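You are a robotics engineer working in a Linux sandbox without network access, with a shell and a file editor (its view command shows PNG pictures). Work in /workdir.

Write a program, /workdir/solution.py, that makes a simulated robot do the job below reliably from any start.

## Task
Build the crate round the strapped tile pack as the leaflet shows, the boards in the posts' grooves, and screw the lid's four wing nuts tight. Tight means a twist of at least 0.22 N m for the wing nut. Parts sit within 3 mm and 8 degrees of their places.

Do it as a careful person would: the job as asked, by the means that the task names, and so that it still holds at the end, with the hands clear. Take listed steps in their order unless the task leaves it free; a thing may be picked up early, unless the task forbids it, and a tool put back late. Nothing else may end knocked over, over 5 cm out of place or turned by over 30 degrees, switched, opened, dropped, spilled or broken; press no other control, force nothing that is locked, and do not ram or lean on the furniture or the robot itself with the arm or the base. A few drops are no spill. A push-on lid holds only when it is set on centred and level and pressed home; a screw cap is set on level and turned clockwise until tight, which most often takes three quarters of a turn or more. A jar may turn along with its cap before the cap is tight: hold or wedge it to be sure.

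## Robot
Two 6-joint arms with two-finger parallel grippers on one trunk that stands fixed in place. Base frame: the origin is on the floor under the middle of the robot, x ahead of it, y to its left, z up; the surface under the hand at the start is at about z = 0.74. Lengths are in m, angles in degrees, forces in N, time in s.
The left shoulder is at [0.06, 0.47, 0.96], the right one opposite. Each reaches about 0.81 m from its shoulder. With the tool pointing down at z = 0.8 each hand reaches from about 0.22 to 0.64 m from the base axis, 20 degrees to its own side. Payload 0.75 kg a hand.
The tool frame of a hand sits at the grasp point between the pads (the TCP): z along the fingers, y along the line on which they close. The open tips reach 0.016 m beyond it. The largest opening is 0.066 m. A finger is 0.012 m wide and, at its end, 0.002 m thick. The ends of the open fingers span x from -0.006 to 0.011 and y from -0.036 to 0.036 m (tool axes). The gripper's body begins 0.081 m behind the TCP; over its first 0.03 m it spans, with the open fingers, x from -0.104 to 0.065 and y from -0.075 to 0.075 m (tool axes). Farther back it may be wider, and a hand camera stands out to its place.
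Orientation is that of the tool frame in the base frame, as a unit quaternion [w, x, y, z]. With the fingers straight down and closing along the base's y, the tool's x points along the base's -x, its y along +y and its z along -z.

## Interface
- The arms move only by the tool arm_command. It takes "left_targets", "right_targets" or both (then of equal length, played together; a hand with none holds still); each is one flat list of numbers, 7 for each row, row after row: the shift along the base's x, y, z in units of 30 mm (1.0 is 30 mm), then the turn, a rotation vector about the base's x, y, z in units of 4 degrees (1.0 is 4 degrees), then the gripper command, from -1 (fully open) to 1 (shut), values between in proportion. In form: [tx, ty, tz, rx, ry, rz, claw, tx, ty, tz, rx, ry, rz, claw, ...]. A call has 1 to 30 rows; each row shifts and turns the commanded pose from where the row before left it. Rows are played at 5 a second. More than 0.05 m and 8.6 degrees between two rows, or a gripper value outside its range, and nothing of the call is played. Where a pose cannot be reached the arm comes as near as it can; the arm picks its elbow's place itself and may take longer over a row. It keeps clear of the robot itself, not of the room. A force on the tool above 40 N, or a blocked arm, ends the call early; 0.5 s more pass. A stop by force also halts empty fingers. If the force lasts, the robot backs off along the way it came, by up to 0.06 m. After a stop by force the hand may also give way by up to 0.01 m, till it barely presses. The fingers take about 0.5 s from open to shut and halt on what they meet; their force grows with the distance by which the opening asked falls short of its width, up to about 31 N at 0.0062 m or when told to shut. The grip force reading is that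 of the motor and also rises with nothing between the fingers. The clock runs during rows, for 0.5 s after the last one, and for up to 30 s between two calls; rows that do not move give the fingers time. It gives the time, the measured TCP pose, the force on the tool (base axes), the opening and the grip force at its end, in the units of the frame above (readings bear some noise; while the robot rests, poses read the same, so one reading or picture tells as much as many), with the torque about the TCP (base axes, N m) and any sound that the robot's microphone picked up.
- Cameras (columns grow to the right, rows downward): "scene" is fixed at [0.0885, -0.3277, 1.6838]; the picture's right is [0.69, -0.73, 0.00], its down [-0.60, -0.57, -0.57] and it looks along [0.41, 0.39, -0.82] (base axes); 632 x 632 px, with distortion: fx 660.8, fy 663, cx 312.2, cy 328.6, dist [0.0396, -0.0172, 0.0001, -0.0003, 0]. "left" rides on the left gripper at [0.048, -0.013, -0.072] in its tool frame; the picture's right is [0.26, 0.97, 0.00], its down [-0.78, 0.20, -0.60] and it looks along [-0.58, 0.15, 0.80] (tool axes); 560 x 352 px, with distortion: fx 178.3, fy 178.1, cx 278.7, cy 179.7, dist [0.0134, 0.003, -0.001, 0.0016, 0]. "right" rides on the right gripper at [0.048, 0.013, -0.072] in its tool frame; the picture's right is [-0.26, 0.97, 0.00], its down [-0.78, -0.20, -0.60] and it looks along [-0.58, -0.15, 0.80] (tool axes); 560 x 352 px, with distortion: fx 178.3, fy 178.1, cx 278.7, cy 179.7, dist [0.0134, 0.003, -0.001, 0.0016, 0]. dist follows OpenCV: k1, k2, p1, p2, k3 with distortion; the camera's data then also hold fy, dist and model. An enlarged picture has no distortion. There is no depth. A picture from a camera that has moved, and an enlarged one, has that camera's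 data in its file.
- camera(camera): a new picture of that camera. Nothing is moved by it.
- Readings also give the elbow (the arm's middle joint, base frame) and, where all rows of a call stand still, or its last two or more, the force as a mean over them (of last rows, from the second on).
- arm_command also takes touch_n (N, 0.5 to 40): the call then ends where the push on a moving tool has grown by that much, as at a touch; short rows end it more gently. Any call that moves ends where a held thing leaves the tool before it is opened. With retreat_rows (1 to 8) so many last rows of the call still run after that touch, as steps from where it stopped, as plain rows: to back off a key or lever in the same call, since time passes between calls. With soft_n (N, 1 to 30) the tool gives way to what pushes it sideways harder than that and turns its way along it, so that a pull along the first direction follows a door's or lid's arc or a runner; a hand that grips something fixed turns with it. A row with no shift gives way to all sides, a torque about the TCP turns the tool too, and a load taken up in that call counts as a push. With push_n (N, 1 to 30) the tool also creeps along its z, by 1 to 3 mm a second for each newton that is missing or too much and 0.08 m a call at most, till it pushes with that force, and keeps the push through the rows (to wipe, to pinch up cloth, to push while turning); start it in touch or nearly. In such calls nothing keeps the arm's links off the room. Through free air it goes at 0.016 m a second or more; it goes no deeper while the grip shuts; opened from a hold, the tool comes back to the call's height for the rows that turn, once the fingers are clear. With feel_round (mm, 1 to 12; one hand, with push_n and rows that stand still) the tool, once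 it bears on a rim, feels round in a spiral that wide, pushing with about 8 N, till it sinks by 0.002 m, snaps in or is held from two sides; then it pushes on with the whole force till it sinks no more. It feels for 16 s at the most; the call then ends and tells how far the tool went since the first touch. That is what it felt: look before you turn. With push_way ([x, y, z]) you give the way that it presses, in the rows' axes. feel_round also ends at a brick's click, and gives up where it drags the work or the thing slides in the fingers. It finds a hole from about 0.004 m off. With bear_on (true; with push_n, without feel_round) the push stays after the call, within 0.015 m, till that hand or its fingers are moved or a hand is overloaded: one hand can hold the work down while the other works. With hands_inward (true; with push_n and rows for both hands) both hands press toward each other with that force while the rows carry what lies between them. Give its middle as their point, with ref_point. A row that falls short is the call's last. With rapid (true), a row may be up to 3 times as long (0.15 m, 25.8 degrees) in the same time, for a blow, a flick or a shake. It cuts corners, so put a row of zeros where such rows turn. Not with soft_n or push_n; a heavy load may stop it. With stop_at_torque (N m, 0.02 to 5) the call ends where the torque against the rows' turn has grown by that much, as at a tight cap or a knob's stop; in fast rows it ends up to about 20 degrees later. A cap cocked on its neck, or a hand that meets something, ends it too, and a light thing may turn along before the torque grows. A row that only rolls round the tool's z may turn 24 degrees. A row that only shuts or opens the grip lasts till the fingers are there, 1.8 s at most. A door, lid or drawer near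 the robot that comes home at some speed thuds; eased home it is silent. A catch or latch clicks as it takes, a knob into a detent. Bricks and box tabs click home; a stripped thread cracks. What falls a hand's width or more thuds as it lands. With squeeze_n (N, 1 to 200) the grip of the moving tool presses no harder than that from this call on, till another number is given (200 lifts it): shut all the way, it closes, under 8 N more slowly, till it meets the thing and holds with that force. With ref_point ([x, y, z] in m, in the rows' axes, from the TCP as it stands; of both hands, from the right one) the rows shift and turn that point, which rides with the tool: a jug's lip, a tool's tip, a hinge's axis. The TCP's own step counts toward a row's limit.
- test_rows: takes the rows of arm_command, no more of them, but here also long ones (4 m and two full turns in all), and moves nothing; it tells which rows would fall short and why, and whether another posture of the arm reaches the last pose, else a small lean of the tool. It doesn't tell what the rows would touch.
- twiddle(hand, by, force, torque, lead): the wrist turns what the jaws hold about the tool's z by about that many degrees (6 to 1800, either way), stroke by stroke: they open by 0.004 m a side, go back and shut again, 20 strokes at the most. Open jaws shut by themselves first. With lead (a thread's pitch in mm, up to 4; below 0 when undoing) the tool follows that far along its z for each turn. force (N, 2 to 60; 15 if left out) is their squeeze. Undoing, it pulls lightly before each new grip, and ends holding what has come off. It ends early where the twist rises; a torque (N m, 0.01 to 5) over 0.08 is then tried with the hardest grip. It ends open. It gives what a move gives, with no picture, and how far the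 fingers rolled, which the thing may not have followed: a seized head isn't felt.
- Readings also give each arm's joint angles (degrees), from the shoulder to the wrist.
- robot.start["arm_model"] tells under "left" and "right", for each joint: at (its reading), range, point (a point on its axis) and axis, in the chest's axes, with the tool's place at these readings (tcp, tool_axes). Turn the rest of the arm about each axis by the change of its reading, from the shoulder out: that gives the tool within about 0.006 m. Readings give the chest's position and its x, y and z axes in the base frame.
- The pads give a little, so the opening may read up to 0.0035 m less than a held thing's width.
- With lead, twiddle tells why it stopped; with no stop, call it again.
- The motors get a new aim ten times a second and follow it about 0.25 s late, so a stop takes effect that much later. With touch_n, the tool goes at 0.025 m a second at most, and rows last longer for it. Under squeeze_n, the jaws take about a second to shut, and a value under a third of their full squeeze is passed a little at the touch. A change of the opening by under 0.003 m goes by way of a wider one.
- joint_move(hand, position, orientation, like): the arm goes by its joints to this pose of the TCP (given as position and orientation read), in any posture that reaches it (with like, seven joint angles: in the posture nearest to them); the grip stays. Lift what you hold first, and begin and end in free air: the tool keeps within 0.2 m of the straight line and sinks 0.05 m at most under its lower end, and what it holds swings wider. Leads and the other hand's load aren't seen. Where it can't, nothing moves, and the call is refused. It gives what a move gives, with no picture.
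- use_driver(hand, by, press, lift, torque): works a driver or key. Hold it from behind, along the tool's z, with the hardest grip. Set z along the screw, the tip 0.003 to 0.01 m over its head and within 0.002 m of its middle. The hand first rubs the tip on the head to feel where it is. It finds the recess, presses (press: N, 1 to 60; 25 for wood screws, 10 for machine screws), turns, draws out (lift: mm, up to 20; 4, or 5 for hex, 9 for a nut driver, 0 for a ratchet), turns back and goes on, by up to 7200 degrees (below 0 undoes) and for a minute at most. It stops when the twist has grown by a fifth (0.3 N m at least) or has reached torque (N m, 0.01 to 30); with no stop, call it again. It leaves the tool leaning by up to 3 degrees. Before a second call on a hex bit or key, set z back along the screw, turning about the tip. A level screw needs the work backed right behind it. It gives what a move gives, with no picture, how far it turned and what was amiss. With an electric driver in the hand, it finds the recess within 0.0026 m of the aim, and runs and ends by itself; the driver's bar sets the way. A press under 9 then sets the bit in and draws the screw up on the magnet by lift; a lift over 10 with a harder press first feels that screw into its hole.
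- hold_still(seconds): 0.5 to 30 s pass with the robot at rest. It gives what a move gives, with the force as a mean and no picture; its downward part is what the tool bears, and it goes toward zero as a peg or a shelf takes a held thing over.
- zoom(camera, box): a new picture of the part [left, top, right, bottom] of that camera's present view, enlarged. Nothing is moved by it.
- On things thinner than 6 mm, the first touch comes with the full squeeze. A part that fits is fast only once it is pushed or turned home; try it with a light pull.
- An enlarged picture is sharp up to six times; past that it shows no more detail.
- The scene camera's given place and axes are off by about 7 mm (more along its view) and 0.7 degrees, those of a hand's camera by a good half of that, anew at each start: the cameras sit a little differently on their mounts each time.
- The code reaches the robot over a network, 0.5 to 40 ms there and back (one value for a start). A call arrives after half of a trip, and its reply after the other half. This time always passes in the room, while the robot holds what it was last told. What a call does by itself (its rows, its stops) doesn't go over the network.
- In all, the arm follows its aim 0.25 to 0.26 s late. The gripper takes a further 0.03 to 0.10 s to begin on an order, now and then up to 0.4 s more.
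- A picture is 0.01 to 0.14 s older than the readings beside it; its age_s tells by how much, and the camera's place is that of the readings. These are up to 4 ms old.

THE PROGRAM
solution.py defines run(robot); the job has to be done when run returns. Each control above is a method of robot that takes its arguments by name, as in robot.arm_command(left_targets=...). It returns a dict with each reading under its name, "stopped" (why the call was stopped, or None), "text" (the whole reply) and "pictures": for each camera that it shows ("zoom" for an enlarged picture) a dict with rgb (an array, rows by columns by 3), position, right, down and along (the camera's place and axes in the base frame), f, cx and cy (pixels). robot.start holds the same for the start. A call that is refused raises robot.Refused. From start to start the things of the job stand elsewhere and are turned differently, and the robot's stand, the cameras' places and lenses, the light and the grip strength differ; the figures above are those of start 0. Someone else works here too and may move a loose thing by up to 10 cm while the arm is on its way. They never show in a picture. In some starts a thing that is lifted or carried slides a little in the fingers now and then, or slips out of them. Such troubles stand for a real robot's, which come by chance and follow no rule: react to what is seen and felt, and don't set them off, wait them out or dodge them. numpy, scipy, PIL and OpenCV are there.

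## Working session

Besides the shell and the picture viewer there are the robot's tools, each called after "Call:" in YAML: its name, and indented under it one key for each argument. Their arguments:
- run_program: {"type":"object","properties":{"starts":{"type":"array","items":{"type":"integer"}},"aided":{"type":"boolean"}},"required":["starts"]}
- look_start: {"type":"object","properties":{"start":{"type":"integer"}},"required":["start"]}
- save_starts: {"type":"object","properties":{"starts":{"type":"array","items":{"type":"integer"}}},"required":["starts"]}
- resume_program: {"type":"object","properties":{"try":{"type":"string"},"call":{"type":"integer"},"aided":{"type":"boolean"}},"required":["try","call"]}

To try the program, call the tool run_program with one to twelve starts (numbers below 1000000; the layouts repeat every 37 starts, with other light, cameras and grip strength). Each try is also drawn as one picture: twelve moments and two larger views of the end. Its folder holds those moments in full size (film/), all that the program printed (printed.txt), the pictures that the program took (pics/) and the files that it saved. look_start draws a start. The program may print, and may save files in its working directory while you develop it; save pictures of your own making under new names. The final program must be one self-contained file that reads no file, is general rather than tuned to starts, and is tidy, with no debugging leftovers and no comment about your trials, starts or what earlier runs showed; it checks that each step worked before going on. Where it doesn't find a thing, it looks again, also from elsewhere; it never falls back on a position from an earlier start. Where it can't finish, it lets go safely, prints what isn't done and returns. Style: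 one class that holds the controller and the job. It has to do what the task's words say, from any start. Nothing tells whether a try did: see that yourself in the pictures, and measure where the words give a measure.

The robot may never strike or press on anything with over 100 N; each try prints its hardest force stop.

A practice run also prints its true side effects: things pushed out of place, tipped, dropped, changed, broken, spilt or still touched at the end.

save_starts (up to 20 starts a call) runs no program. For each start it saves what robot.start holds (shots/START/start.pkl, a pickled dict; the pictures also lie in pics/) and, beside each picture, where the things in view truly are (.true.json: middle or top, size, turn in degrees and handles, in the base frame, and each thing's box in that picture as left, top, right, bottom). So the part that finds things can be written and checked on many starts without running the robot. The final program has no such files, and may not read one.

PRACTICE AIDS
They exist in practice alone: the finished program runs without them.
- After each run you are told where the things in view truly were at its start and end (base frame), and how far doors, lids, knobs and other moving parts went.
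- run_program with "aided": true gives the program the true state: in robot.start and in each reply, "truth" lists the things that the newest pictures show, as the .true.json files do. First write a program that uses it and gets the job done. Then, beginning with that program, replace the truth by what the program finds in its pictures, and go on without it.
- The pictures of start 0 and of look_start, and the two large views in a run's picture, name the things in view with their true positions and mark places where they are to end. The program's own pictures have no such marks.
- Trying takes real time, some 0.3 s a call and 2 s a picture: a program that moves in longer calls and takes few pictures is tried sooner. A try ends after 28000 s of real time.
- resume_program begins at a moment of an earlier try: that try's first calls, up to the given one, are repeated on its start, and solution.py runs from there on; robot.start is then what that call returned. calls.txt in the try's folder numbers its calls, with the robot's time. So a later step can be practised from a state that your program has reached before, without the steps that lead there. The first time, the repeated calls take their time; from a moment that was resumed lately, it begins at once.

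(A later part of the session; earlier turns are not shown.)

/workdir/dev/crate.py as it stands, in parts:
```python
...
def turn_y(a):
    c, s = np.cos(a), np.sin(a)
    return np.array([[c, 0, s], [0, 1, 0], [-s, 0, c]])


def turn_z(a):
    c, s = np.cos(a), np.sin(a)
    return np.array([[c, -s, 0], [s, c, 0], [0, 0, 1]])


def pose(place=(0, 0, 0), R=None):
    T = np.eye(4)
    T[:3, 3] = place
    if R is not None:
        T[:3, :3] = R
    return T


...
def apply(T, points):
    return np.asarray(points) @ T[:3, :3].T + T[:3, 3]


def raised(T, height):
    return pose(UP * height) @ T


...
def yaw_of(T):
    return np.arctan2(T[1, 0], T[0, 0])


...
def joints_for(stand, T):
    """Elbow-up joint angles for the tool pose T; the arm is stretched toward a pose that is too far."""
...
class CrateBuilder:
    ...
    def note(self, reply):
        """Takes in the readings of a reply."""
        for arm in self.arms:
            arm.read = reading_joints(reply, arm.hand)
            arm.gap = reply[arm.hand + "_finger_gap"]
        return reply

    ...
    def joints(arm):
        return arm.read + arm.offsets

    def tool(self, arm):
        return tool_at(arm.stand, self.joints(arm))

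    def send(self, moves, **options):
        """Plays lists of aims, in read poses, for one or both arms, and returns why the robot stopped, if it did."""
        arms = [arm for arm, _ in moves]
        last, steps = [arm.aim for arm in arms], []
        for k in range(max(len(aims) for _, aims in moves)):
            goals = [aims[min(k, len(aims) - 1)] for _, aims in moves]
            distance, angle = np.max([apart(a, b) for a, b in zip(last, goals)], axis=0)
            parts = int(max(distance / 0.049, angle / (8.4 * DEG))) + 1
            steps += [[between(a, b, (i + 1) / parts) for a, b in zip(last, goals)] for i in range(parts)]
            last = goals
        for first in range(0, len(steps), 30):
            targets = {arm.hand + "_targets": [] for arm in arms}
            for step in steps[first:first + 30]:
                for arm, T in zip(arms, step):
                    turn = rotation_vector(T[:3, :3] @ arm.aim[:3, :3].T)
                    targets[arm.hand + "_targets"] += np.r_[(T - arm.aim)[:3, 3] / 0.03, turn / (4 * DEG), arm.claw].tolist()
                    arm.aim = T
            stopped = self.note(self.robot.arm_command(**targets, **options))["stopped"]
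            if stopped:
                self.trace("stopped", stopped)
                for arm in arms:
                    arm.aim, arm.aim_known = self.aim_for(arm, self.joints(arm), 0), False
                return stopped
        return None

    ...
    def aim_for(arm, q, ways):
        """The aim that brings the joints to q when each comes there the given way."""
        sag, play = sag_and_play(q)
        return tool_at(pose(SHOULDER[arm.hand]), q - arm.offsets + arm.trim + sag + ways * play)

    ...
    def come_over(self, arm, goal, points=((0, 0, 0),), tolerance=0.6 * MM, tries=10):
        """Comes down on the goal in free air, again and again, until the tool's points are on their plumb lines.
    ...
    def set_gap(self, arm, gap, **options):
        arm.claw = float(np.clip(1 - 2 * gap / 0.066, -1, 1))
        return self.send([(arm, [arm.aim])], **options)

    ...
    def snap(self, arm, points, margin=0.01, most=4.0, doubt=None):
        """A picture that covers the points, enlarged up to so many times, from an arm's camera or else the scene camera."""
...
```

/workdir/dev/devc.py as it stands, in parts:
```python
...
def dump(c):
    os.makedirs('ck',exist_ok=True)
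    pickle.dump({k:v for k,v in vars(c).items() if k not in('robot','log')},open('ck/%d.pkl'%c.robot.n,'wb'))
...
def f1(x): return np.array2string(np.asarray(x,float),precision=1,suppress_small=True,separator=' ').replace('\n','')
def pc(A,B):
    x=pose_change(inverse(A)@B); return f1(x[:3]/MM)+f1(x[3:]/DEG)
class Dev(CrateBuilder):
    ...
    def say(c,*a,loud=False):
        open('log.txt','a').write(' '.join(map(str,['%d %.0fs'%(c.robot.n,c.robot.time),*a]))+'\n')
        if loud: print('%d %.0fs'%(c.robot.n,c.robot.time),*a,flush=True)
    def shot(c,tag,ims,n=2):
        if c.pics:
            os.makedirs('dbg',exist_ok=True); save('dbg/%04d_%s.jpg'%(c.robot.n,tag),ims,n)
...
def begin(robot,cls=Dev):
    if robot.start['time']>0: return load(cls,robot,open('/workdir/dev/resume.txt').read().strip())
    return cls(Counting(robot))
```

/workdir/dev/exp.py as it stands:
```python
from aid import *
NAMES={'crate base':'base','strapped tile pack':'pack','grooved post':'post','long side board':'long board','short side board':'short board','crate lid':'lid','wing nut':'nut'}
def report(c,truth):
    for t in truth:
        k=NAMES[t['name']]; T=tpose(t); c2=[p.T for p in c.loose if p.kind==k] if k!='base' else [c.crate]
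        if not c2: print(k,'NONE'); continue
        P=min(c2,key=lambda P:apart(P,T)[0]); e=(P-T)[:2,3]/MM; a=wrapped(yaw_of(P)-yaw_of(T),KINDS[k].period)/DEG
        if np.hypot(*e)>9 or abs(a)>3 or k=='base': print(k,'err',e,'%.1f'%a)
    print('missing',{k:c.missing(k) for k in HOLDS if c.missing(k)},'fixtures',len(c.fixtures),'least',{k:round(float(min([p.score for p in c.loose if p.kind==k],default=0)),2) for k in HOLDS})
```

```bash
cd /workdir; cat src/g_handle.py; cat solution.py
```

```text
    # ------------------------------------------------------------ choosing how to hold a part

    def effort(self, arm, hold, T, above, gap, heights, fall=0.0):
        """How awkward it is to have a part in that hold at T and so far above, and how far short of T the hand has to stop."""
        q = self.reach(arm, T @ hold.G)
        top = None if q is None else self.reach(arm, raised(T @ hold.G, above))
        if top is None or np.abs(top - q).max() > 50 * DEG:
            return np.inf, 0.0
        short = max(0.0, rise_to_clear(heights, arm_points(arm.stand, q, gap)))
        stretch = max(0.0, 55 * DEG - min(q[2], top[2])) / (15 * DEG)
        return np.inf if short > fall else hold.cost + short / 0.02 + stretch + (q[3] / (70 * DEG)) ** 2, short

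    def ways_to_take(self, kind, T, heights, holds=None):
        """The arms and holds in which a part at T can be taken up or set down, the easiest first."""
        holds = holds or itertools.product(self.arms, HOLDS[kind])
        ways = [Record(arm=arm, hold=hold, cost=self.effort(arm, hold, T, 0.045, hold.opening, heights)[0]) for arm, hold in holds]
        return sorted((way for way in ways if way.cost < np.inf), key=lambda way: way.cost)

    def ways_to_seat(self, seats):
        """The arms and holds in which a part can be brought into one of the seats, the easiest first."""
        heights, ways = height_map(self.things(), TIGHT), []
        for seat, arm in itertools.product(seats, self.arms):
            for S, hold in itertools.product(seat.poses, HOLDS[seat.kind]):
                if seat.kind != "nut" or hold.tilt == 0:
                    cost, short = self.effort(arm, hold, self.crate @ S, seat.mouth - S[2, 3] + seat.hover, hold.width + RELEASE,
                                              heights, seat.fall)
                    ways.append(Record(arm=arm, hold=hold, seat=seat, S=S, cost=cost, short=short))
        return sorted((way for way in ways if way.cost < np.inf), key=lambda way: way.cost)

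    def direct_plan(self, parts, puts):
        """The part and the way to seat it that are easiest together, or None."""
        heights, plans = height_map(self.things(), ROOMY), []
        for part in parts:
            costs = {(way.arm.hand, id(way.hold)): way.cost for way in self.ways_to_take(part.kind, part.T, heights)}
            plans += [(put.cost + costs.get((put.arm.hand, id(put.hold)), np.inf), part, put) for put in puts]
        best = min(plans, key=lambda plan: plan[0], default=[np.inf])
        return best[1:] if best[0] < np.inf else None

    def free_spots(self, part, taken=()):
        """Poses in which the part could stand on the table, well apart from all else."""
        heights = height_map([*self.things(part), *taken], (20, 0))
        rim = part.shape.points[::5] * [1, 1, 0]
        for x, y in itertools.product(np.arange(self.front + 0.02, 0.64, 0.035), np.arange(-0.45, 0.5, 0.035)):
            for yaw in np.arange(0, KINDS[part.kind].period, 30 * DEG):
                points = apply(on_table(x, y, yaw), rim)
                if points[:, 0].min() > self.front and rise_to_clear(heights, points) < MM:
                    yield on_table(x, y, yaw)

    def relay_plan(self, parts, puts, taken=()):
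        """A part, a way to take it, and a spot on the table from which one of the puts can be made; or None."""
        heights = height_map(self.things(), ROOMY)
        takes = [(part, self.ways_to_take(part.kind, part.T, heights)) for part in parts]
        part, takes = min(takes, key=lambda pair: pair[1][0].cost if pair[1] else np.inf)
        best = (np.inf,)
        for T in self.free_spots(part, taken):
            onward = min((put.cost + self.effort(put.arm, put.hold, T, 0.045, put.hold.opening, heights)[0] for put in puts[:6]), default=0)
            onward += np.linalg.norm((T - self.crate)[:2, 3]) * 2
            for take in takes[:6]:
                if onward + take.cost < best[0]:
                    cost = onward + take.cost + self.effort(take.arm, take.hold, T, 0.045, take.hold.opening, heights)[0]
                    best = min(best, (cost, part, take, T), key=lambda plan: plan[0])
        return best[1:] or None

    # ------------------------------------------------------------ taking up and setting down

    def refit(self, arm, part):
        """Corrects a loose part's pose from the hand's picture; tells whether it is still about there."""
        kind, others = KINDS[part.kind], self.things(part)
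        view = self.snap(arm, apply(part.T, part.shape.corners), 0.015, 3)
        fit = fit_shape([view], part.shape, part.T, spread_of(4, 1, 0.5, 4), (5, 2.5, 1.2, 0.6), others)
        self.trace("refit", view, part, fit, others)
        if fit.score < 0.8 * kind.least or fit.count < 0.1 * len(part.shape.points):
            return False
        top = pose(UP * part.shape.high[2])
        part.T = levelled(fit.T @ top, fit.T[2, 3] - TABLE)
        return True

    def pick(self, arm, part, hold):
        """Takes a loose part up."""
        depth = part.shape.high[2] - apply(hold.G, PAD)[2] + 0.017
        arm.claw = 1 - 2 * hold.opening / 0.066
        self.travel(arm, raised(part.T @ hold.G, 0.045))
        for _ in range(3):
            if not self.refit(arm, part):
                raise RuntimeError("the %s is not where it was" % part.kind)
            miss = apply(inverse(raised(part.T @ hold.G, depth)) @ self.tool(arm), PAD) - PAD
            if np.linalg.norm(miss) < 3 * MM:
                break
            self.come_over(arm, raised(part.T @ hold.G, depth), [PAD], 1.2 * MM)
        self.slide(arm, part.T @ hold.G, 0.006)
        self.trace("grasp", apply(inverse(part.T @ hold.G) @ self.tool(arm), PAD) - PAD)
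        grip = inverse(self.tool(arm)) @ part.T
        self.set_gap(arm, 0)
        self.trace("shut", arm.gap)
        if abs(arm.gap - hold.width + MM) > 3 * MM:
            self.set_gap(arm, hold.opening)
            raise RuntimeError("the fingers did not close on the %s" % part.kind)
        arm.held, arm.hold, arm.grip = part, hold, centred(grip, hold)
        self.slide(arm, raised(self.tool(arm), 0.03), 0.006)
        self.rise(arm)
        self.check_grip(arm)

    def load(self, arm):
        """The held part as a thing to be fitted: it may have slid between the pads, but stays square to them."""
        across = np.abs(arm.hold.G[:3, 1])
        spread = np.r_[(2 - 1.7 * across) * MM, (0.15 + 2 * across) * DEG]
        return Record(shape=arm.held.shape, T=self.tool(arm) @ centred(arm.grip, arm.hold), spread=spread)

    def check_grip(self, arm):
        """Makes sure that the hand still has its part, and finds how it sits in the fingers."""
        part, T = arm.held, self.tool(arm) @ arm.grip
        if abs(arm.gap - arm.hold.width + MM) > 3.5 * MM:
            raise RuntimeError("the %s has slipped out of the fingers" % part.kind)
        view = self.snap(arm, apply(T, part.shape.corners), 0.008, 3)
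        fit = fit_things([view], [self.load(arm)], (4, 2, 1, 0.5))[0]
        self.trace("grip", view, arm, fit)
        if fit.score > 0.3:
            arm.grip = inverse(self.tool(arm)) @ fit.T

    def set_down(self, arm, T):
        """Stands the held part on the table."""
        part = arm.held
        self.travel(arm, raised(T @ inverse(arm.grip), 0.03))
        self.check_grip(arm)
        self.come_over(arm, raised(T @ inverse(arm.grip), 0.007), apply(arm.grip, FEET[part.kind]), 1.5 * MM)
        self.slide(arm, raised(T @ inverse(arm.grip), -0.002), 0.003)
        part.T = levelled(self.tool(arm) @ arm.grip)
        self.let_go(arm, arm.hold.opening)
        self.slide(arm, raised(self.tool(arm), 0.04), 0.008)
        if not self.refit(arm, part):
            raise RuntimeError("the %s does not stand where it was put" % part.kind)

    def let_go(self, arm, gap):
        self.set_gap(arm, gap)
        arm.held = None

    # ------------------------------------------------------------ bringing a part into its seat

    def watch(self, arm, target, goals):
        """Puts an arm's camera where it sees the target from the side, clear of the other arm at its goals."""
        heights = height_map(self.things(), WIDE)
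        busy = np.vstack([arm_balls(arm.other.stand, joints_for(arm.other.stand, goal)) for goal in goals])
        for distance, rise, swing in itertools.product((0.27, 0.33, 0.4), (28, 38, 48), (100, 85, 115, 130, 70)):
            way = turn_z(swing * DEG * arm.side)[:, 0] * np.cos(rise * DEG) + UP * np.sin(rise * DEG)
            goal = self.viewpoint(arm, target + distance * way, target, off_axis=20 * DEG)
            q = self.reach(arm, goal)
            if (q is not None and room_between(arm_balls(arm.stand, q), busy) > 0.04
                    and rise_to_clear(heights, arm_points(arm.stand, q, arm.gap)) < -0.01):
                if apart(self.tool(arm), goal)[0] > 0.025:
                    self.travel(arm, goal)
                return
        raise RuntimeError("the %s arm finds no place to watch from" % arm.hand)

    def measure(self, arm, part, thing, S, mouth):
        """Fits the base and a part at about T to both hands' pictures. Returns the part's fit and the pose of its seat S.

        A board's seat is taken from the grooves of the two posts beside it.
        """
        posts = [other for other in self.seated if other.kind == "post" and "board" in part.kind
                 and np.hypot(*(other.seat - S)[:2, 3]) < 0.08]
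        opening = apply(self.crate @ raised(S, mouth - S[2, 3]), part.shape.corners * [1, 1, 0])
        whole, own = apply(self.crate, BASE.corners), apply(thing.T, part.shape.corners)
        views = [self.snap(arm, np.vstack([own, opening]), 0.012, 3), self.snap(arm, whole, 0.0, 3),
                 self.snap(arm.other, whole, 0.01, 6, CAMERA_DOUBT), self.snap(arm.other, np.vstack([own, opening]), 0.012, 6, CAMERA_DOUBT)]
        things = [Record(shape=BASE, T=self.crate, spread=spread_of(3, 1, 0.3, 2)), thing]
        things += [Record(shape=post.shape, T=self.crate @ post.seat, spread=spread_of(2, 1, 0.5, 2)) for post in posts]
        others = [Record(shape=other.shape, T=self.crate @ other.seat) for other in self.seated if not any(other is post for post in posts)]
        others += self.fixtures + [other for other in self.loose if other is not part]
        base, fit, *sides = fit_things(views, things, (4, 2, 1, 0.6, 0.4), others)
        self.trace("measure", [base, fit, *sides], things, others, views, arm)
        if base.score < 0.35:
            raise RuntimeError("the crate is not where it was")
        self.crate, goal = base.T, base.T @ S
        if sides:
            along = goal[:3, 0]
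            first, second = sorted(sides, key=lambda side: side.T[:3, 3] @ along)
            ends = [apply(side.T, np.r_[0.011 * np.round(side.T[:3, :2].T @ along * way), 0.104]) for side, way in ((first, 1), (second, -1))]
            x, y, _ = (inverse(goal) @ pose(ends[1]))[:3, 3] - apply(inverse(goal), ends[0])
            goal = goal @ pose(apply(inverse(goal), np.mean(ends, axis=0)) * [1, 1, 0], turn_z(np.arctan2(y, x)))
        return fit, goal

    def seat_part(self, put):
        """Brings the held part over its seat, lets it down into it and lets go."""
        arm, part, S, mouth = put.arm, put.arm.held, put.S, put.seat.mouth
        entry = mouth - S[2, 3]
        goals = [raised(self.crate @ S @ inverse(arm.grip), height) for height in (entry + put.seat.hover, put.short)]
        self.watch(arm.other, apply(self.crate, [*S[:2, 3], mouth]), goals)
        self.travel(arm, goals[0])
        feet, pressed = FEET[part.kind], False
        for attempt in range(14):
            fit, goal = self.measure(arm, part, self.load(arm), S, mouth)
            arm.grip = inverse(self.tool(arm)) @ fit.T
            errors = apply(inverse(raised(goal, entry)) @ fit.T, feet) - feet
            self.trace("align", errors)
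            if errors[:, 2].max() < -2.5 * MM:
                return goal
            if not pressed and errors[:, 2].max() < 7 * MM and np.hypot(*errors.T[:2]).max() < 0.8 * MM:
                self.slide(arm, raised(goal, entry - 0.005) @ inverse(arm.grip), 0.003)
                pressed = True
            else:
                self.come_over(arm, raised(goal, entry + 0.004) @ inverse(arm.grip), apply(arm.grip, feet), 0.45 * MM)
                pressed = False
        raise RuntimeError("the %s does not go in" % part.kind)

    def finish_seat(self, put, goal):
        arm, part, S = put.arm, put.arm.held, put.S
        end = raised(goal, put.short - 1.5 * MM) @ inverse(arm.grip)
        height = (self.tool(arm) - end)[2, 3]
        for stop in np.linspace(height, 0, int(height / 0.04) + 2)[1:]:
            behind = self.slide(arm, raised(end, stop), 0.006, 0.5 * (stop > 0))
            self.trace("down", (self.tool(arm) - raised(end, stop))[:3, 3])
        self.let_go(arm, arm.hold.width + RELEASE)
        self.slide(arm, raised(self.tool(arm), put.seat.mouth - S[2, 3] if "board" in part.kind else 0.04), 0.008)
        fit, goal = self.measure(arm, part, Record(shape=part.shape, T=goal, spread=spread_of(1, 2, 1, 1)), S, put.seat.mouth)
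        self.trace("seated", fit, goal)
        part.seat = S
        self.loose = [other for other in self.loose if other is not part]
        self.seated.append(part)
import sys; sys.path.insert(0,'/workdir/dev')
from devc import *
def run(robot):
    c=begin(robot); c.front=0.21; Dev.keep=True; robot=c.robot
    parts=[p for p in c.loose if p.kind=='nut']; puts=c.ways_to_seat(STEPS[5][1])
    for p in puts:
        p.cost+=abs(joints_for(p.arm.stand,c.crate@p.S@p.hold.G)[5]+130*DEG)
    part,put=c.direct_plan(parts,puts); arm=put.arm; c.say('PLAN',arm.hand,put.hold.tilt,f1(put.S[:3,3]/MM),f1(part.T[:3,3]/MM),loud=True)
    c.pick(arm,part,put.hold); S,mouth=put.S,put.seat.mouth; entry=mouth-S[2,3]; feet=FEET['nut']
    goals=[raised(c.crate@S@inverse(arm.grip),h) for h in (entry+0.018,0)]
    c.watch(arm.other,apply(c.crate,[*S[:2,3],mouth]),goals); c.travel(arm,goals[0])
    def look():
        fit,goal=c.measure(arm,part,c.load(arm),S,mouth); arm.grip=inverse(c.tool(arm))@fit.T
        e=apply(inverse(raised(goal,entry))@fit.T,feet)-feet; c.say('align',f1(e/MM),'%.2f'%fit.score,loud=True); return e,goal
    for k in range(5):
        e,goal=look()
        if e[0,2]<7*MM and np.hypot(*e[0,:2])<0.6*MM: break
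        c.come_over(arm,raised(goal,entry+0.004)@inverse(arm.grip),apply(arm.grip,feet),0.45*MM)
    c.slide(arm,raised(goal,entry-0.007)@inverse(arm.grip),0.003); look(); c.put=put; dump(c)
    for k in range(5):
        z=c.tool(arm)[2,3]
        rows=[arm.aim@pose(R=turn_z(a*DEG)) for a in np.arange(8,57,8)]
        c.send([(arm,rows)]); r=robot.last
        c.say('turned dz %.1f'%((c.tool(arm)[2,3]-z)/MM),'q5 %.0f'%(arm.read[5]/DEG),r[arm.hand+'_ft_torque'],r[arm.hand+'_contact_force'],arm.gap,[l for l in r['text'].split('\n') if 'sound' in l],loud=True)
    look(); dump(c)
```

```bash
cd /workdir; cat runs/026_start10/printed.txt | tail -20; tail -15 runs/026_start10/calls.txt | cut -c1-260
echo /workdir/runs/026_start10/ck/838.pkl > dev/resume.txt
cat > solution.py <<'E'
import sys; sys.path.insert(0,'/workdir/dev')
from devc import *
def run(robot):
    c=begin(robot); robot=c.robot; put=c.put; arm=[a for a in c.arms if a.held][0]; part=arm.held
    def rep(tag):
        r=robot.last
        c.say(tag,'z %.1f'%((c.tool(arm)[2,3]-TABLE)/MM),'aimz %.1f'%((arm.aim[2,3]-TABLE)/MM),'q5 %.0f'%(arm.read[5]/DEG),r[arm.hand+'_ft_torque'],r[arm.hand+'_contact_force'],arm.gap,r['stopped'],[l for l in r['text'].split('\n') if 'sound' in l],loud=True)
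    def pic(tag):
        v=c.snap(arm.other,apply(c.crate,[[*put.S[:2,3],0.15]]),0.04,6); c.shot(tag,[v.rgb],1)
    rep('start')
    z0=c.tool(arm)
    for k in range(5):
        c.set_gap(arm,0.052)
        A=arm.aim
        c.send([(arm,[A@pose(R=turn_z(-a*DEG)) for a in np.arange(8,181,8.19)]+[A@pose(R=turn_z(-np.pi))])]); rep('back'); pic('back')
        c.set_gap(arm,0); rep('shut')
        A=arm.aim
        for j in range(3):
            st=c.send([(arm,[raised(A@pose(R=turn_z(a*DEG)),-a/360*2.5*MM) for a in np.linspace(7.5,60,8)+60*j])],stop_at_torque=0.4); rep('turn')
            if st: break
        pic('turned')
        if st: break
    print(robot.last['text'])
    dump(c)
E
```

```text
798 977s PLAN right 0 [-75. -55. 140.] [ 485.7 -299.3  740. ]
815 999s align [[-3.6  3.1 17.4]] 0.51
824 1008s align [[0.3 0.1 4.5]] 0.52
829 1010s align [[ 0.  -0.  -2.6]] 0.53
830 1013s turned dz -0.5 q5 -76 [-0.41, 0.47, 0.11] [0.2, 0.6, 7.8] 0.0368 []
831 1015s turned dz -0.3 q5 -20 [-0.46, -0.02, 0.12] [2.5, 2.7, 9.3] 0.0368 []
832 1017s turned dz -0.6 q5 36 [0.03, -0.52, 0.12] [-7.6, -9.4, 4.4] 0.0368 []
833 1019s turned dz -0.4 q5 92 [-0.01, -0.18, 0.08] [-1.6, -1.6, 6.9] 0.0368 []
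834 1021s turned dz -0.4 q5 147 [-0.2, 0.06, 0.05] [2.1, 3.0, 11.7] 0.0368 []
838 1021s align [[-0.5 -0.1 -3.7]] 0.51
824 1008.6 s zoom
825 1010.4 s arm_command
826 1010.4 s zoom
827 1010.5 s zoom
828 1010.5 s zoom
829 1010.5 s zoom
830 1012.9 s arm_command
831 1014.9 s arm_command
832 1016.8 s arm_command
833 1018.8 s arm_command
834 1020.7 s arm_command
835 1020.7 s zoom
836 1020.8 s zoom
837 1020.8 s zoom
838 1020.8 s zoom
```

Call:
resume_program:
  try: "026_start10"
  call: 838

```text
start 10: the program ran to its end; ended at 1083 s after 32 calls; force stops 0; side effects: cr lid is still touched; cr nut0 is still touched; picture: runs/027_start10/film.png
truly, at the start (base frame, m): crate base middle [0.288, -0.018, 0.815], turned 84.0 degrees; strapped tile pack middle [0.513, 0.381, 0.79], turned 6.0 degrees; grooved post middle [0.309, 0.151, 0.792], turned -102.0 degrees; grooved post middle [0.337, 0.266, 0.792], turned -144.0 degrees; grooved post middle [0.558, 0.097, 0.792], turned -120.0 degrees; grooved post middle [0.255, 0.135, 0.792], turned 94.0 degrees; long side board middle [0.424, 0.242, 0.774], turned -70.0 degrees; long side board middle [0.462, 0.256, 0.774], turned -70.0 degrees; long side board middle [0.499, 0.269, 0.774], turned -70.0 degrees; long side board middle [0.537, 0.282, 0.774], turned -70.0 degrees; short side board middle [0.361, -0.321, 0.774], turned 12.0 degrees; short side board middle [0.352, -0.282, 0.774], turned 12.0 degrees; short side board middle [0.344, -0.243, 0.774], turned 12.0 degrees; short side board middle [0.335, -0.204, 0.774], turned 12.0 degrees; crate lid middle [0.476, -0.036, 0.756], turned 92.0 degrees; wing nut middle [0.483, -0.3, 0.75], turned 30.0 degrees
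truly, at the end (base frame, m): crate base middle [0.289, -0.019, 0.815], turned 83.0 degrees; grooved post middle [0.353, 0.049, 0.82], turned 175.0 degrees; grooved post middle [0.245, 0.063, 0.82], turned -96.0 degrees; grooved post middle [0.226, -0.086, 0.82], turned -4.0 degrees; long side board middle [0.235, -0.011, 0.846], turned 82.0 degrees; long side board middle [0.235, -0.012, 0.794], turned 82.0 degrees; short side board middle [0.299, 0.055, 0.846], turned 172.0 degrees; short side board middle [0.299, 0.055, 0.794], turned 172.0 degrees; crate lid middle [0.29, -0.019, 0.888], turned 83.0 degrees; wing nut middle [0.334, -0.1, 0.894], turned -160.0 degrees; wing nut middle [0.322, -0.378, 0.75], turned -171.0 degrees; wing nut middle [0.658, -0.359, 0.75], turned 165.0 degrees; wing nut middle [0.617, -0.462, 0.75], turned 55.0 degrees; board holder middle [0.348, -0.263, 0.751], turned 12.0 degrees; board holder middle [0.48, 0.262, 0.751], turned -70.0 degrees; leaflet middle [0.713, 0.006, 0.873], turned -91.0 degrees
838 1021s start z 166.8 aimz 167.5 q5 147 [0.19, -0.2, 0.04] [-0.4, 0.2, 10.0] 0.0368 None []
840 1027s back z 160.8 aimz 167.5 q5 -32 [-0.21, 0.28, -0.05] [0.1, -1.2, 3.2] 0.0518 None []
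842 1028s shut z 160.6 aimz 167.5 q5 -32 [-0.32, 0.26, -0.02] [2.9, 3.2, 8.5] 0.0346 None []
843 1031s turn z 160.4 aimz 167.1 q5 28 [-0.58, 0.13, 0.09] [-4.5, -5.3, 2.7] 0.0346 None []
844 1033s turn z 160.1 aimz 166.6 q5 87 [-0.79, 0.27, 0.15] [-2.3, -0.4, 3.2] 0.0346 None []
845 1035s turn z 159.6 aimz 166.2 q5 148 [-0.27, 0.67, 0.04] [5.8, 7.3, 10.5] 0.0346 None []
848 1041s back z 157.7 aimz 166.2 q5 -32 [-0.28, 0.25, -0.01] [1.6, 1.9, 4.0] 0.0514 None []
850 1042s shut z 157.7 aimz 166.2 q5 -32 [0.35, -0.09, 0.0] [-7.8, -9.2, 0.1] 0.034 None []
851 1045s turn z 157.7 aimz 165.8 q5 27 [-0.11, -0.04, 0.08] [-0.3, 0.9, 4.0] 0.034 None []
852 1047s turn z 157.3 aimz 165.4 q5 87 [-0.06, -0.16, 0.1] [-5.1, -7.7, 4.4] 0.034 None []
853 1049s turn z 156.9 aimz 165.0 q5 147 [-0.22, 0.27, 0.11] [-0.1, -1.2, 8.6] 0.034 None []
856 1055s back z 156.6 aimz 165.0 q5 -31 [0.23, -0.02, -0.09] [3.0, 4.8, 3.6] 0.0519 None []
858 1056s shut z 156.6 aimz 165.0 q5 -32 [-0.06, 0.15, -0.11] [0.6, 2.6, 4.7] 0.0338 None []
859 1059s turn z 156.5 aimz 164.6 q5 27 [-0.26, 0.09, 0.15] [-2.0, -4.8, 2.9] 0.0338 None []
860 1062s turn z 156.5 aimz 164.1 q5 87 [0.41, 0.01, 0.13] [-2.3, -9.5, 5.2] 0.0338 None []
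861 1065s turn z 156.3 aimz 163.7 q5 146 [-0.2, 0.24, 0.56] [-0.9, -4.7, 10.8] 0.0343 None []
864 1071s back z 156.7 aimz 163.7 q5 -31 [0.34, -0.06, -0.1] [-4.9, -4.3, 2.2] 0.0522 None []
866 1073s shut z 156.6 aimz 163.7 q5 -32 [-0.27, 0.3, -0.03] [3.0, 4.5, 10.6] 0.0341 None []
867 1076s turn z 156.6 aimz 163.3 q5 27 [-0.14, -0.19, 0.19] [5.2, 4.7, 9.0] 0.0341 None []
868 1079s turn z 156.4 aimz 162.9 q5 87 [0.21, 0.01, 0.19] [-1.0, -7.2, 10.3] 0.0341 None []
869 1083s turn z 156.6 aimz 169.8 q5 130 [0.13, -0.33, -0.1] [-4.3, -4.6, -1.7] 0.0341 stopped in row 7 (right hand): the torque grew by the amount asked; the commanded pose is now the measured one []
5.96 times; it has an f, cx and cy of its own
```

```bash
cd /workdir; ls runs/027_start10/dbg; python3 dev/m.py 3 runs/027_start10/dbg/*back* runs/027_start10/dbg/*turned*; cat dev/m.py
```

```text
0841_back.jpg
0846_turned.jpg
0849_back.jpg
0854_turned.jpg
0857_back.jpg
0862_turned.jpg
0865_back.jpg
0870_turned.jpg
import sys,numpy as np
from PIL import Image
from aid import save
n=int(sys.argv[1]); ims=[np.array(Image.open(f).convert('RGB')) for f in sys.argv[2:]]
save('/workdir/dev/a.png',ims,n)
```

View /workdir/dev/a.png

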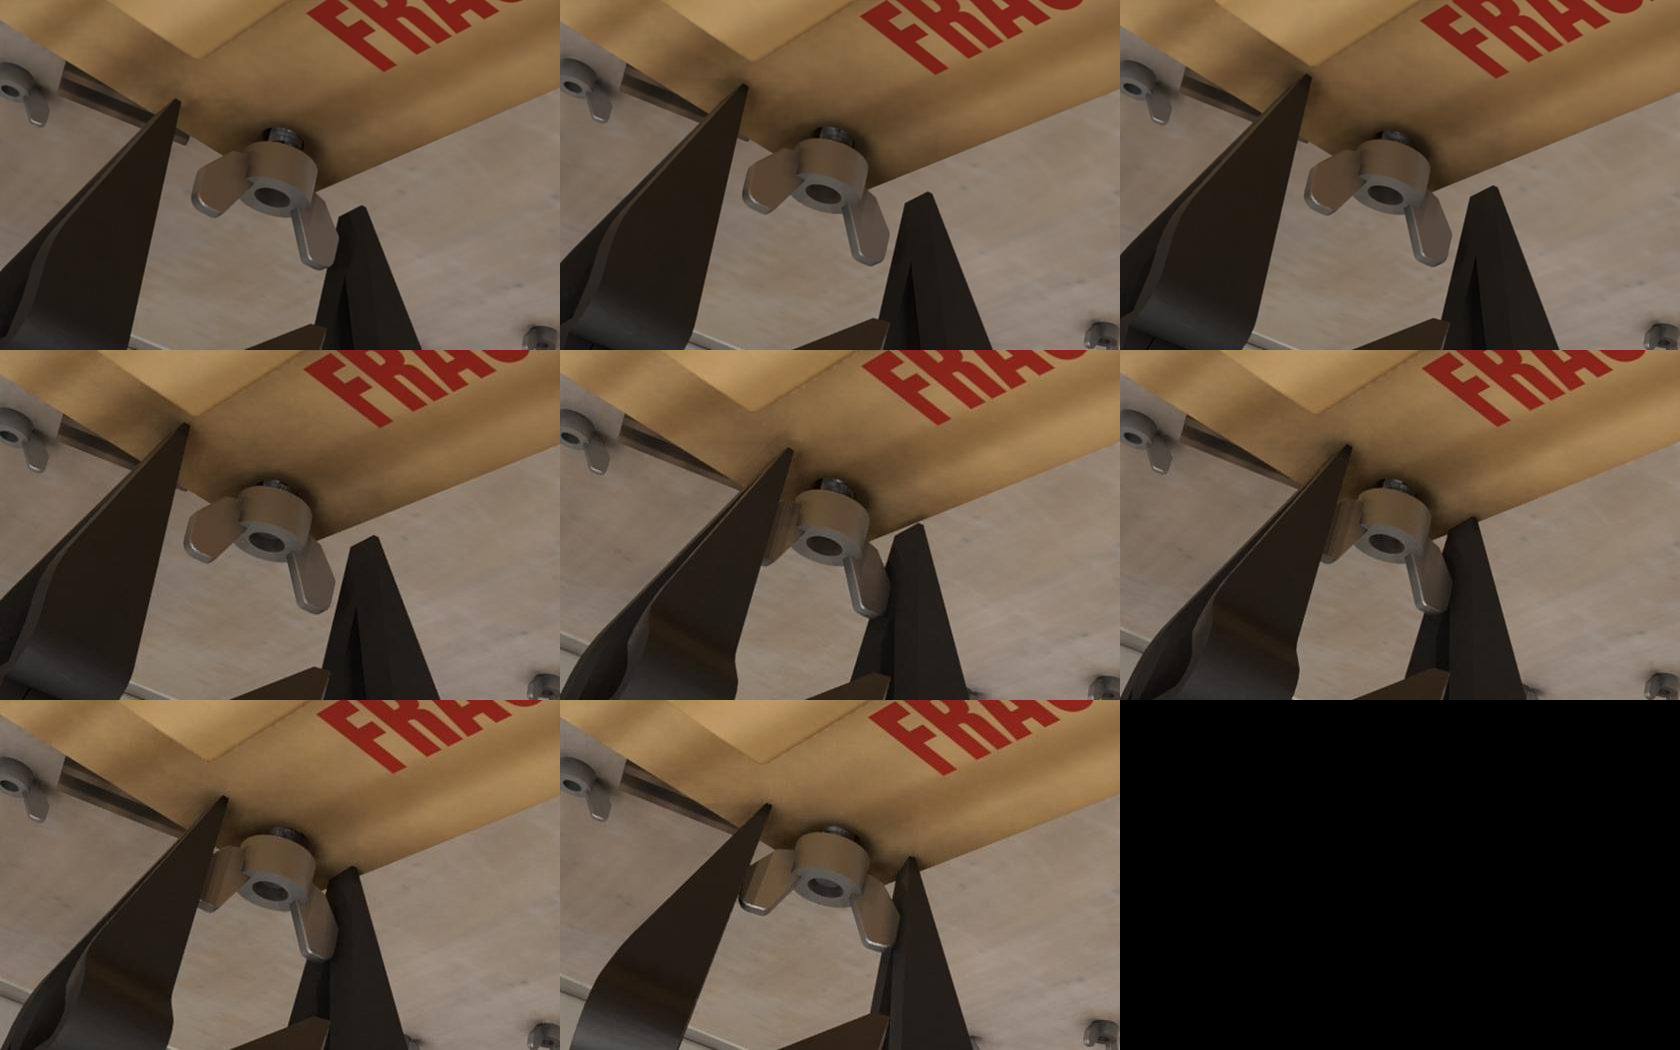

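```bash
cd /workdir; ls runs/027_start10/ck
echo /workdir/runs/026_start10/ck/838.pkl > dev/resume.txt
cat > solution.py <<'E'
import sys; sys.path.insert(0,'/workdir/dev')
from devc import *
def run(robot):
    c=begin(robot); robot=c.robot; put=c.put; arm=[a for a in c.arms if a.held][0]; part=arm.held
    rod=apply(c.crate,[*put.S[:2,3],0.162])
    def rep(tag):
        r=robot.last
        c.say(tag,f1((c.tool(arm)[:3,3]-rod)/MM),'q5 %.1f'%(arm.read[5]/DEG),'lag %.2f'%((joints_for(pose(SHOULDER[arm.hand]),arm.aim)[5]-arm.read[5])/DEG),r[arm.hand+'_ft_torque'][2],r[arm.hand+'_contact_force'],arm.gap,r['stopped'],[l for l in r['text'].split('\n') if 'sound' in l],loud=tag!='q')
    def pic(tag):
        v=c.snap(arm.other,apply(c.crate,[[*put.S[:2,3],0.15]]),0.04,6); c.shot(tag,[v.rgb],1)
    def roll(angle,step=22*DEG,**o):
        n=int(np.ceil(abs(angle)/step)); row=[0,0,0,*(arm.aim[:3,2]*angle/n/(4*DEG)),arm.claw]
        r=c.note(robot.arm_command(**{arm.hand+'_targets':[float(x) for x in row]*n},**o)); arm.aim=arm.aim@pose(R=turn_z(angle)); return r['stopped']
    rep('start')
    c.set_gap(arm,0.052); roll(-np.pi); rep('back')
    T=c.tool(arm); goal=pose(rod,turn_z(yaw_of(T)+np.pi)@turn_y(np.pi)); c.say(pc(T,goal),loud=True)
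    c.come_over(arm,goal,tolerance=0.8*MM); rep('over')
    for k in range(7):
        c.set_gap(arm,0); rep('q')
        roll(np.pi); rep('turn')
        c.set_gap(arm,0.052); roll(-np.pi); rep('q')
    pic('a'); dump(c)
    for k in range(6):
        c.set_gap(arm,0); rep('shut')
        for j in range(12):
            roll(15*DEG,5*DEG); rep('step')
            if robot.last[arm.hand+'_ft_torque'][2]>0.4: break
        else:
            c.set_gap(arm,0.052); roll(-np.pi); rep('q'); pic('b'); dump(c); continue
        break
    pic('c'); dump(c)
E
```

```text
870.pkl
```

Call:
resume_program:
  try: "026_start10"
  call: 838

```text
start 10: the program ran to its end; ended at 1186 s after 129 calls; force stops 0; side effects: none; picture: runs/028_start10/film.png
truly, at the start (base frame, m): crate base middle [0.288, -0.018, 0.815], turned 84.0 degrees; strapped tile pack middle [0.513, 0.381, 0.79], turned 6.0 degrees; grooved post middle [0.309, 0.151, 0.792], turned -102.0 degrees; grooved post middle [0.337, 0.266, 0.792], turned -144.0 degrees; grooved post middle [0.558, 0.097, 0.792], turned -120.0 degrees; grooved post middle [0.255, 0.135, 0.792], turned 94.0 degrees; long side board middle [0.424, 0.242, 0.774], turned -70.0 degrees; long side board middle [0.462, 0.256, 0.774], turned -70.0 degrees; long side board middle [0.499, 0.269, 0.774], turned -70.0 degrees; long side board middle [0.537, 0.282, 0.774], turned -70.0 degrees; short side board middle [0.361, -0.321, 0.774], turned 12.0 degrees; short side board middle [0.352, -0.282, 0.774], turned 12.0 degrees; short side board middle [0.344, -0.243, 0.774], turned 12.0 degrees; short side board middle [0.335, -0.204, 0.774], turned 12.0 degrees; crate lid middle [0.476, -0.036, 0.756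], turned 92.0 degrees; wing nut middle [0.483, -0.3, 0.75], turned 30.0 degrees
truly, at the end (base frame, m): crate base middle [0.253, -0.072, 0.815], turned 87.0 degrees; grooved post middle [0.311, 0.0, 0.82], turned 177.0 degrees; grooved post middle [0.202, 0.006, 0.82], turned -91.0 degrees; grooved post middle [0.194, -0.143, 0.82], turned -3.0 degrees; long side board middle [0.198, -0.069, 0.794], turned 87.0 degrees; short side board middle [0.257, 0.003, 0.846], turned 177.0 degrees; short side board middle [0.256, 0.003, 0.794], turned 177.0 degrees; crate lid middle [0.253, -0.073, 0.888], turned 87.0 degrees; wing nut middle [0.303, -0.15, 0.894], turned -154.0 degrees; wing nut middle [0.322, -0.378, 0.75], turned -171.0 degrees; wing nut middle [0.658, -0.359, 0.75], turned 165.0 degrees; wing nut middle [0.617, -0.462, 0.75], turned 55.0 degrees; board holder middle [0.348, -0.263, 0.751], turned 12.0 degrees; board holder middle [0.48, 0.262, 0.751], turned -70.0 degrees; leaflet middle [0.713, 0.006, 0.873], turned -91.0 degrees

928 1142s step [-1.2 -0.1 -5.9] q5 103.2 lag 0.63 0.02 [5.4, 7.0, 4.4] 0.0 None []
929 1143s step [-2.  -0.1 -6.6] q5 118.5 lag 0.31 0.04 [6.7, 9.9, 5.3] 0.0 None []
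930 1144s step [-2.9  0.3 -6.3] q5 133.4 lag 0.50 0.05 [3.8, 4.4, 5.2] 0.0 None []
931 1146s step [-3.6  0.9 -6.4] q5 148.3 lag 0.52 0.04 [3.6, 7.2, 3.9] 0.0 None []
935 1150s shut [-2.1 -1.9 -6. ] q5 -31.0 lag -0.15 0.04 [-4.2, -5.1, 0.9] 0.0 None []
936 1152s step [-2.4 -1.8 -6. ] q5 -16.4 lag 0.30 0.05 [-1.0, -3.1, 1.6] 0.0 None []
937 1153s step [-2.6 -1.3 -5.6] q5 -1.4 lag 0.29 0.08 [-3.8, -4.7, 1.0] 0.0 None []
938 1154s step [-2.9 -0.8 -5.6] q5 13.2 lag 0.62 0.07 [-4.2, -4.4, 0.4] 0.0 None []
939 1155s step [-2.  -0.4 -5.5] q5 28.2 lag 0.62 0.07 [1.2, 2.5, 4.3] 0.0 None []
940 1156s step [-2.2 -0.8 -5.6] q5 43.2 lag 0.64 0.11 [0.1, 0.3, 1.5] 0.0 None []
941 1157s step [-2.2 -0.4 -5.6] q5 58.3 lag 0.51 0.07 [1.5, 2.3, 2.5] 0.0 None []
942 1158s step [-1.6  0.5 -6. ] q5 73.2 lag 0.65 0.07 [3.7, 5.0, 2.1] 0.0 None []
943 1160s step [-1.7  0.4 -6.2] q5 88.3 lag 0.54 0.1 [5.3, 7.1, 3.6] 0.0 None []
944 1161s step [-1.8  0.1 -6.6] q5 103.1 lag 0.75 0.04 [5.1, 6.9, 3.0] 0.0 None []
945 1162s step [-1.3 -0.1 -6.7] q5 118.2 lag 0.66 0.04 [3.0, 3.9, 1.8] 0.0 None []
946 1163s step [-1.  -0.5 -7.5] q5 133.4 lag 0.43 0.05 [7.2, 8.7, 2.8] 0.0 None []
947 1164s step [-1.6 -0.9 -8.7] q5 148.4 lag 0.45 0.09 [7.1, 7.1, 1.6] 0.0 None []
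951 1169s shut [-1.8 -0.4 -4.9] q5 -30.9 lag -0.27 0.04 [-3.4, -4.3, -0.2] 0.0 None []
952 1170s step [-2.7 -0.8 -4.7] q5 -16.3 lag 0.17 0.05 [-2.0, -3.0, 1.7] 0.0 None []
953 1171s step [-1.9 -0.4 -4.8] q5 -1.4 lag 0.27 0.03 [2.9, 4.2, 4.1] 0.0 None []
954 1172s step [-2.3 -1.4 -5. ] q5 13.6 lag 0.24 0.05 [-3.2, -4.2, 1.0] 0.0 None []
955 1173s step [-2.2 -0.9 -5. ] q5 28.5 lag 0.38 0.03 [-0.8, -1.8, 2.2] 0.0 None []
956 1174s step [-1.9 -0.7 -5.1] q5 43.5 lag 0.34 0.02 [-0.2, -0.7, 2.2] 0.0 None []
957 1176s step [-1.9  0.2 -5. ] q5 58.4 lag 0.47 -0.04 [1.2, 1.1, 1.6] 0.0 None []
958 1177s step [-1.5 -0.1 -5.9] q5 73.4 lag 0.45 0.0 [5.6, 7.8, 3.3] 0.0 None []
959 1178s step [-1.5  0.2 -6.2] q5 88.6 lag 0.22 0.01 [4.4, 4.4, 3.5] 0.0 None []
960 1179s step [-2.1 -0.2 -6.3] q5 103.2 lag 0.66 0.09 [3.9, 6.4, 4.7] 0.0 None []
961 1180s step [-2.5  0.  -6.2] q5 118.4 lag 0.45 -0.02 [2.7, 5.0, 3.7] 0.0 None []
962 1181s step [-2.7  0.2 -6.4] q5 133.4 lag 0.46 -0.02 [0.5, 1.2, 2.6] 0.0 None []
963 1182s step [-1.8  0.3 -6.9] q5 148.6 lag 0.21 -0.02 [5.5, 8.3, 3.2] 0.0 None []
```

```bash
cd /workdir; head -50 runs/028_start10/log.txt | cut -c1-200
```

```text
838 1021s start [-0.2 -1.4  4.2] q5 147.4 lag 0.87 0.02 [-0.2, -0.7, 9.6] 0.0368 None []
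840 1024s back [-1.2 -3.3 -1.2] q5 -31.3 lag -0.40 -0.07 [-0.8, -2.5, 3.8] 0.0519 None []
840 1024s [-3.3 -1.1 -1.2][-0.5 -0.3  0. ]
841 1026s   over [[-0.5  0.1  0.5]] [0.1 0.2 0.2]
841 1026s over [ 0.5 -0.1 -0.5] q5 -31.3 lag 0.16 0.05 [2.3, 2.3, 6.9] 0.0519 None []
842 1027s q [ 0.2 -0.1 -1. ] q5 -31.1 lag 0.00 0.04 [4.2, 4.4, 9.7] 0.0351 None []
843 1030s turn [ 0.1 -1.1 -1.3] q5 147.4 lag 1.44 0.1 [-3.0, -4.2, 5.4] 0.0351 None []
845 1033s q [-0.4 -0.5 -2.3] q5 -30.5 lag -0.68 -0.07 [-2.5, -4.1, 3.4] 0.0519 None []
846 1034s q [-0.2 -0.6 -2.3] q5 -31.2 lag 0.07 0.05 [-1.3, -1.8, 5.0] 0.0346 None []
847 1037s turn [ 0.1 -1.2 -3.1] q5 147.3 lag 1.58 0.02 [4.5, 4.4, 8.4] 0.0346 None []
849 1040s q [-0.3 -0.7 -4. ] q5 -30.7 lag -0.47 -0.06 [-1.0, -0.7, 1.7] 0.0518 None []
850 1041s q [-0.1 -0.8 -4.1] q5 -31.3 lag 0.19 0.01 [-2.1, -2.9, 2.2] 0.0344 None []
851 1044s turn [-0.5 -0.9 -5.2] q5 147.6 lag 1.26 0.08 [-4.2, -6.5, -0.7] 0.0341 None []
853 1047s q [-1.2 -0.8 -5.2] q5 -30.7 lag -0.44 0.0 [3.6, 4.0, 3.6] 0.0523 None []
854 1048s q [-0.8 -0.6 -5.4] q5 -31.2 lag 0.08 0.03 [-3.3, -5.8, -0.5] 0.0341 None []
855 1051s turn [-1.5 -1.8 -6.2] q5 147.1 lag 1.71 0.21 [-2.2, -3.0, 1.5] 0.0341 None []
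857 1054s q [-3.5  0.8 -5.8] q5 -30.7 lag -0.45 -0.07 [-4.2, -1.9, 0.8] 0.0525 None []
858 1056s q [-6.2  3.1 -5.7] q5 -31.2 lag 0.02 -0.03 [-6.2, -2.0, 0.9] 0.0028 None []
859 1058s turn [-2.6 -2.1 -6.2] q5 147.0 lag 1.83 0.2 [-3.2, -3.6, 2.7] 0.0031 None []
861 1061s q [-1.2 -0.9 -5.7] q5 -30.8 lag -0.34 0.01 [-2.4, -0.7, 1.1] 0.0517 None []
862 1062s q [-1.1 -0.9 -5.9] q5 -31.3 lag 0.16 0.0 [3.0, 3.6, 3.1] 0.0 None []
863 1064s turn [-5.8  0.7 -6. ] q5 147.4 lag 1.41 0.03 [-4.2, -3.4, 2.1] 0.0 None []
865 1068s q [ 1.2  0.3 -5.6] q5 -30.0 lag -1.13 -0.17 [6.1, 7.7, 3.3] 0.0511 None []
866 1069s q [-0.5 -0.5 -5.8] q5 -31.1 lag -0.08 -0.08 [1.1, 1.0, 0.6] 0.0 None []
867 1072s turn [-2.8 -0.3 -5.8] q5 147.7 lag 1.11 0.05 [-3.2, -3.5, 0.5] 0.0 None []
869 1075s q [-2.1  0.7 -5.9] q5 -30.2 lag -0.97 -0.15 [-3.5, -3.1, 0.2] 0.052 None []
871 1076s shut [-1.7  0.6 -6. ] q5 -31.3 lag 0.15 -0.06 [3.5, 6.1, 2.3] 0.0001 None []
872 1077s step [-1.7 -0.5 -6.1] q5 -16.4 lag 0.27 -0.04 [1.2, 0.2, 1.4] 0.0001 None []
873 1078s step [-1.9 -0.8 -6.2] q5 -1.4 lag 0.23 0.01 [1.0, -0.2, 0.1] 0.0001 None []
874 1080s step [-2.  -1.  -6.3] q5 13.3 lag 0.57 0.02 [-2.2, -3.3, 0.3] 0.0001 None []
875 1081s step [-2.3 -0.9 -6.3] q5 28.3 lag 0.53 -0.01 [-1.3, -0.5, 0.9] 0.0001 None []
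876 1082s step [-2.7 -1.2 -6.2] q5 43.3 lag 0.54 0.04 [-1.7, -1.3, 0.8] 0.0001 None []
877 1083s step [-2.8 -0.8 -6.3] q5 58.1 lag 0.77 0.1 [-1.6, -2.3, 1.6] 0.0001 None []
878 1084s step [-2.1 -0.4 -6.4] q5 73.0 lag 0.82 0.11 [0.8, 2.0, 3.9] 0.0001 None []
879 1085s step [-2.3 -1.2 -6.3] q5 88.4 lag 0.43 -0.02 [-2.1, -4.2, 1.4] 0.0001 None []
880 1086s step [-1.8 -0.4 -6.2] q5 103.4 lag 0.50 -0.01 [-1.7, -2.6, 0.9] 0.0001 None []
881 1088s step [-2.  -0.2 -6.2] q5 118.3 lag 0.59 0.02 [2.5, 2.6, 3.2] 0.0001 None []
882 1089s step [-2.6  0.4 -6.5] q5 133.2 lag 0.64 0.01 [4.2, 6.1, 5.9] 0.0001 None []
883 1090s step [-3.4  1.1 -6.4] q5 148.2 lag 0.62 0.04 [-1.0, 0.8, 2.0] 0.0001 None []
885 1093s q [-2.  -0.4 -6. ] q5 -30.7 lag -0.44 0.01 [-0.6, -1.5, 1.4] 0.0521 None []
887 1094s shut [-2.  -0.5 -6.2] q5 -31.1 lag -0.07 -0.01 [0.5, 1.1, 1.3] 0.0 None []
888 1095s step [-2.9 -0.9 -6.4] q5 -16.6 lag 0.43 0.03 [-4.0, -3.3, 0.2] 0.0 None []
889 1097s step [-2.2 -0.7 -6.3] q5 -1.6 lag 0.45 0.1 [-0.1, 0.3, 3.2] 0.0 None []
890 1098s step [-2.7 -0.8 -6.3] q5 13.5 lag 0.35 -0.01 [-4.2, -3.6, 0.8] 0.0 None []
891 1099s step [-2.4 -0.9 -6.3] q5 28.2 lag 0.65 0.05 [-0.4, -0.5, 1.4] 0.0 None []
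892 1100s step [-2.5 -0.7 -6.3] q5 43.1 lag 0.80 0.05 [-0.2, -0.4, 2.2] 0.0 None []
893 1101s step [-2.5 -0.6 -6.3] q5 58.3 lag 0.58 0.04 [-6.4, -7.9, -1.9] 0.0 None []
894 1102s step [-2.4 -0.9 -6.2] q5 73.1 lag 0.74 0.09 [0.0, -0.5, 1.4] 0.0 None []
895 1104s step [-2.2 -0.1 -6.4] q5 87.8 lag 1.03 0.08 [4.9, 7.2, 4.1] 0.0 None []
896 1105s step [-2.5 -0.5 -6.2] q5 103.1 lag 0.73 0.09 [-1.2, -1.2, 1.4] 0.0 None []
```

```bash
cd /workdir
cat > solution.py <<'E'
import sys; sys.path.insert(0,'/workdir/dev')
from devc import *
def run(robot):
    c=begin(robot); robot=c.robot; put=c.put; arm=[a for a in c.arms if a.held][0]; part=arm.held
    rod=apply(c.crate,[*put.S[:2,3],0.164])
    def rep(tag):
        r=robot.last
        c.say(tag,f1((c.tool(arm)[:3,3]-rod)/MM),'q5 %.1f'%(arm.read[5]/DEG),'lag %.2f'%((joints_for(pose(SHOULDER[arm.hand]),arm.aim)[5]-arm.read[5])/DEG),r[arm.hand+'_ft_torque'][2],arm.gap,r['stopped'] or '',*[l for l in r['text'].split('\n') if 'sound' in l],loud=tag!='q')
    def pic(tag):
        v=c.snap(arm.other,apply(c.crate,[[*put.S[:2,3],0.15]]),0.04,6); c.shot(tag,[v.rgb],1)
    def roll(angle,step=22*DEG,**o):
        n=int(np.ceil(abs(angle)/step)); row=[0,0,0,*(arm.aim[:3,2]*angle/n/(4*DEG)),arm.claw]
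        r=c.note(robot.arm_command(**{arm.hand+'_targets':[float(x) for x in row]*n},**o)); arm.aim=arm.aim@pose(R=turn_z(angle)); return r['stopped']
    def steady(gap,gain=0.5):
        q=joints_for(arm.stand,pose(rod,turn_z(yaw_of(c.tool(arm)))@turn_y(np.pi)))
        arm.trim[:5]+=gain*np.clip(q-c.joints(arm),-DEG,DEG)[:5]
        q[5]=joints_for(pose(SHOULDER[arm.hand]),arm.aim)[5]+arm.offsets[5]-arm.trim[5]
        arm.claw=float(np.clip(1-2*gap/0.066,-1,1)); c.send([(arm,[c.aim_for(arm,q,0)])])
    rep('start')
    steady(0.052,0); roll(-np.pi); rep('back')
    for k in range(7):
        steady(0); rep('q')
        roll(np.pi); rep('turn')
        if abs(arm.gap-0.036)>0.004: return
        steady(0.052,0); roll(-np.pi); rep('back')
    pic('a'); dump(c)
    for k in range(6):
        steady(0); rep('shut')
        for j in range(12):
            roll(15*DEG,5*DEG); rep('q')
            if robot.last[arm.hand+'_ft_torque'][2]>0.4 or abs(arm.gap-0.036)>0.004: break
        else:
            steady(0.052,0); roll(-np.pi); rep('back'); pic('b'); dump(c); continue
        break
    pic('c'); dump(c)
E
```

```text
(no output)
```

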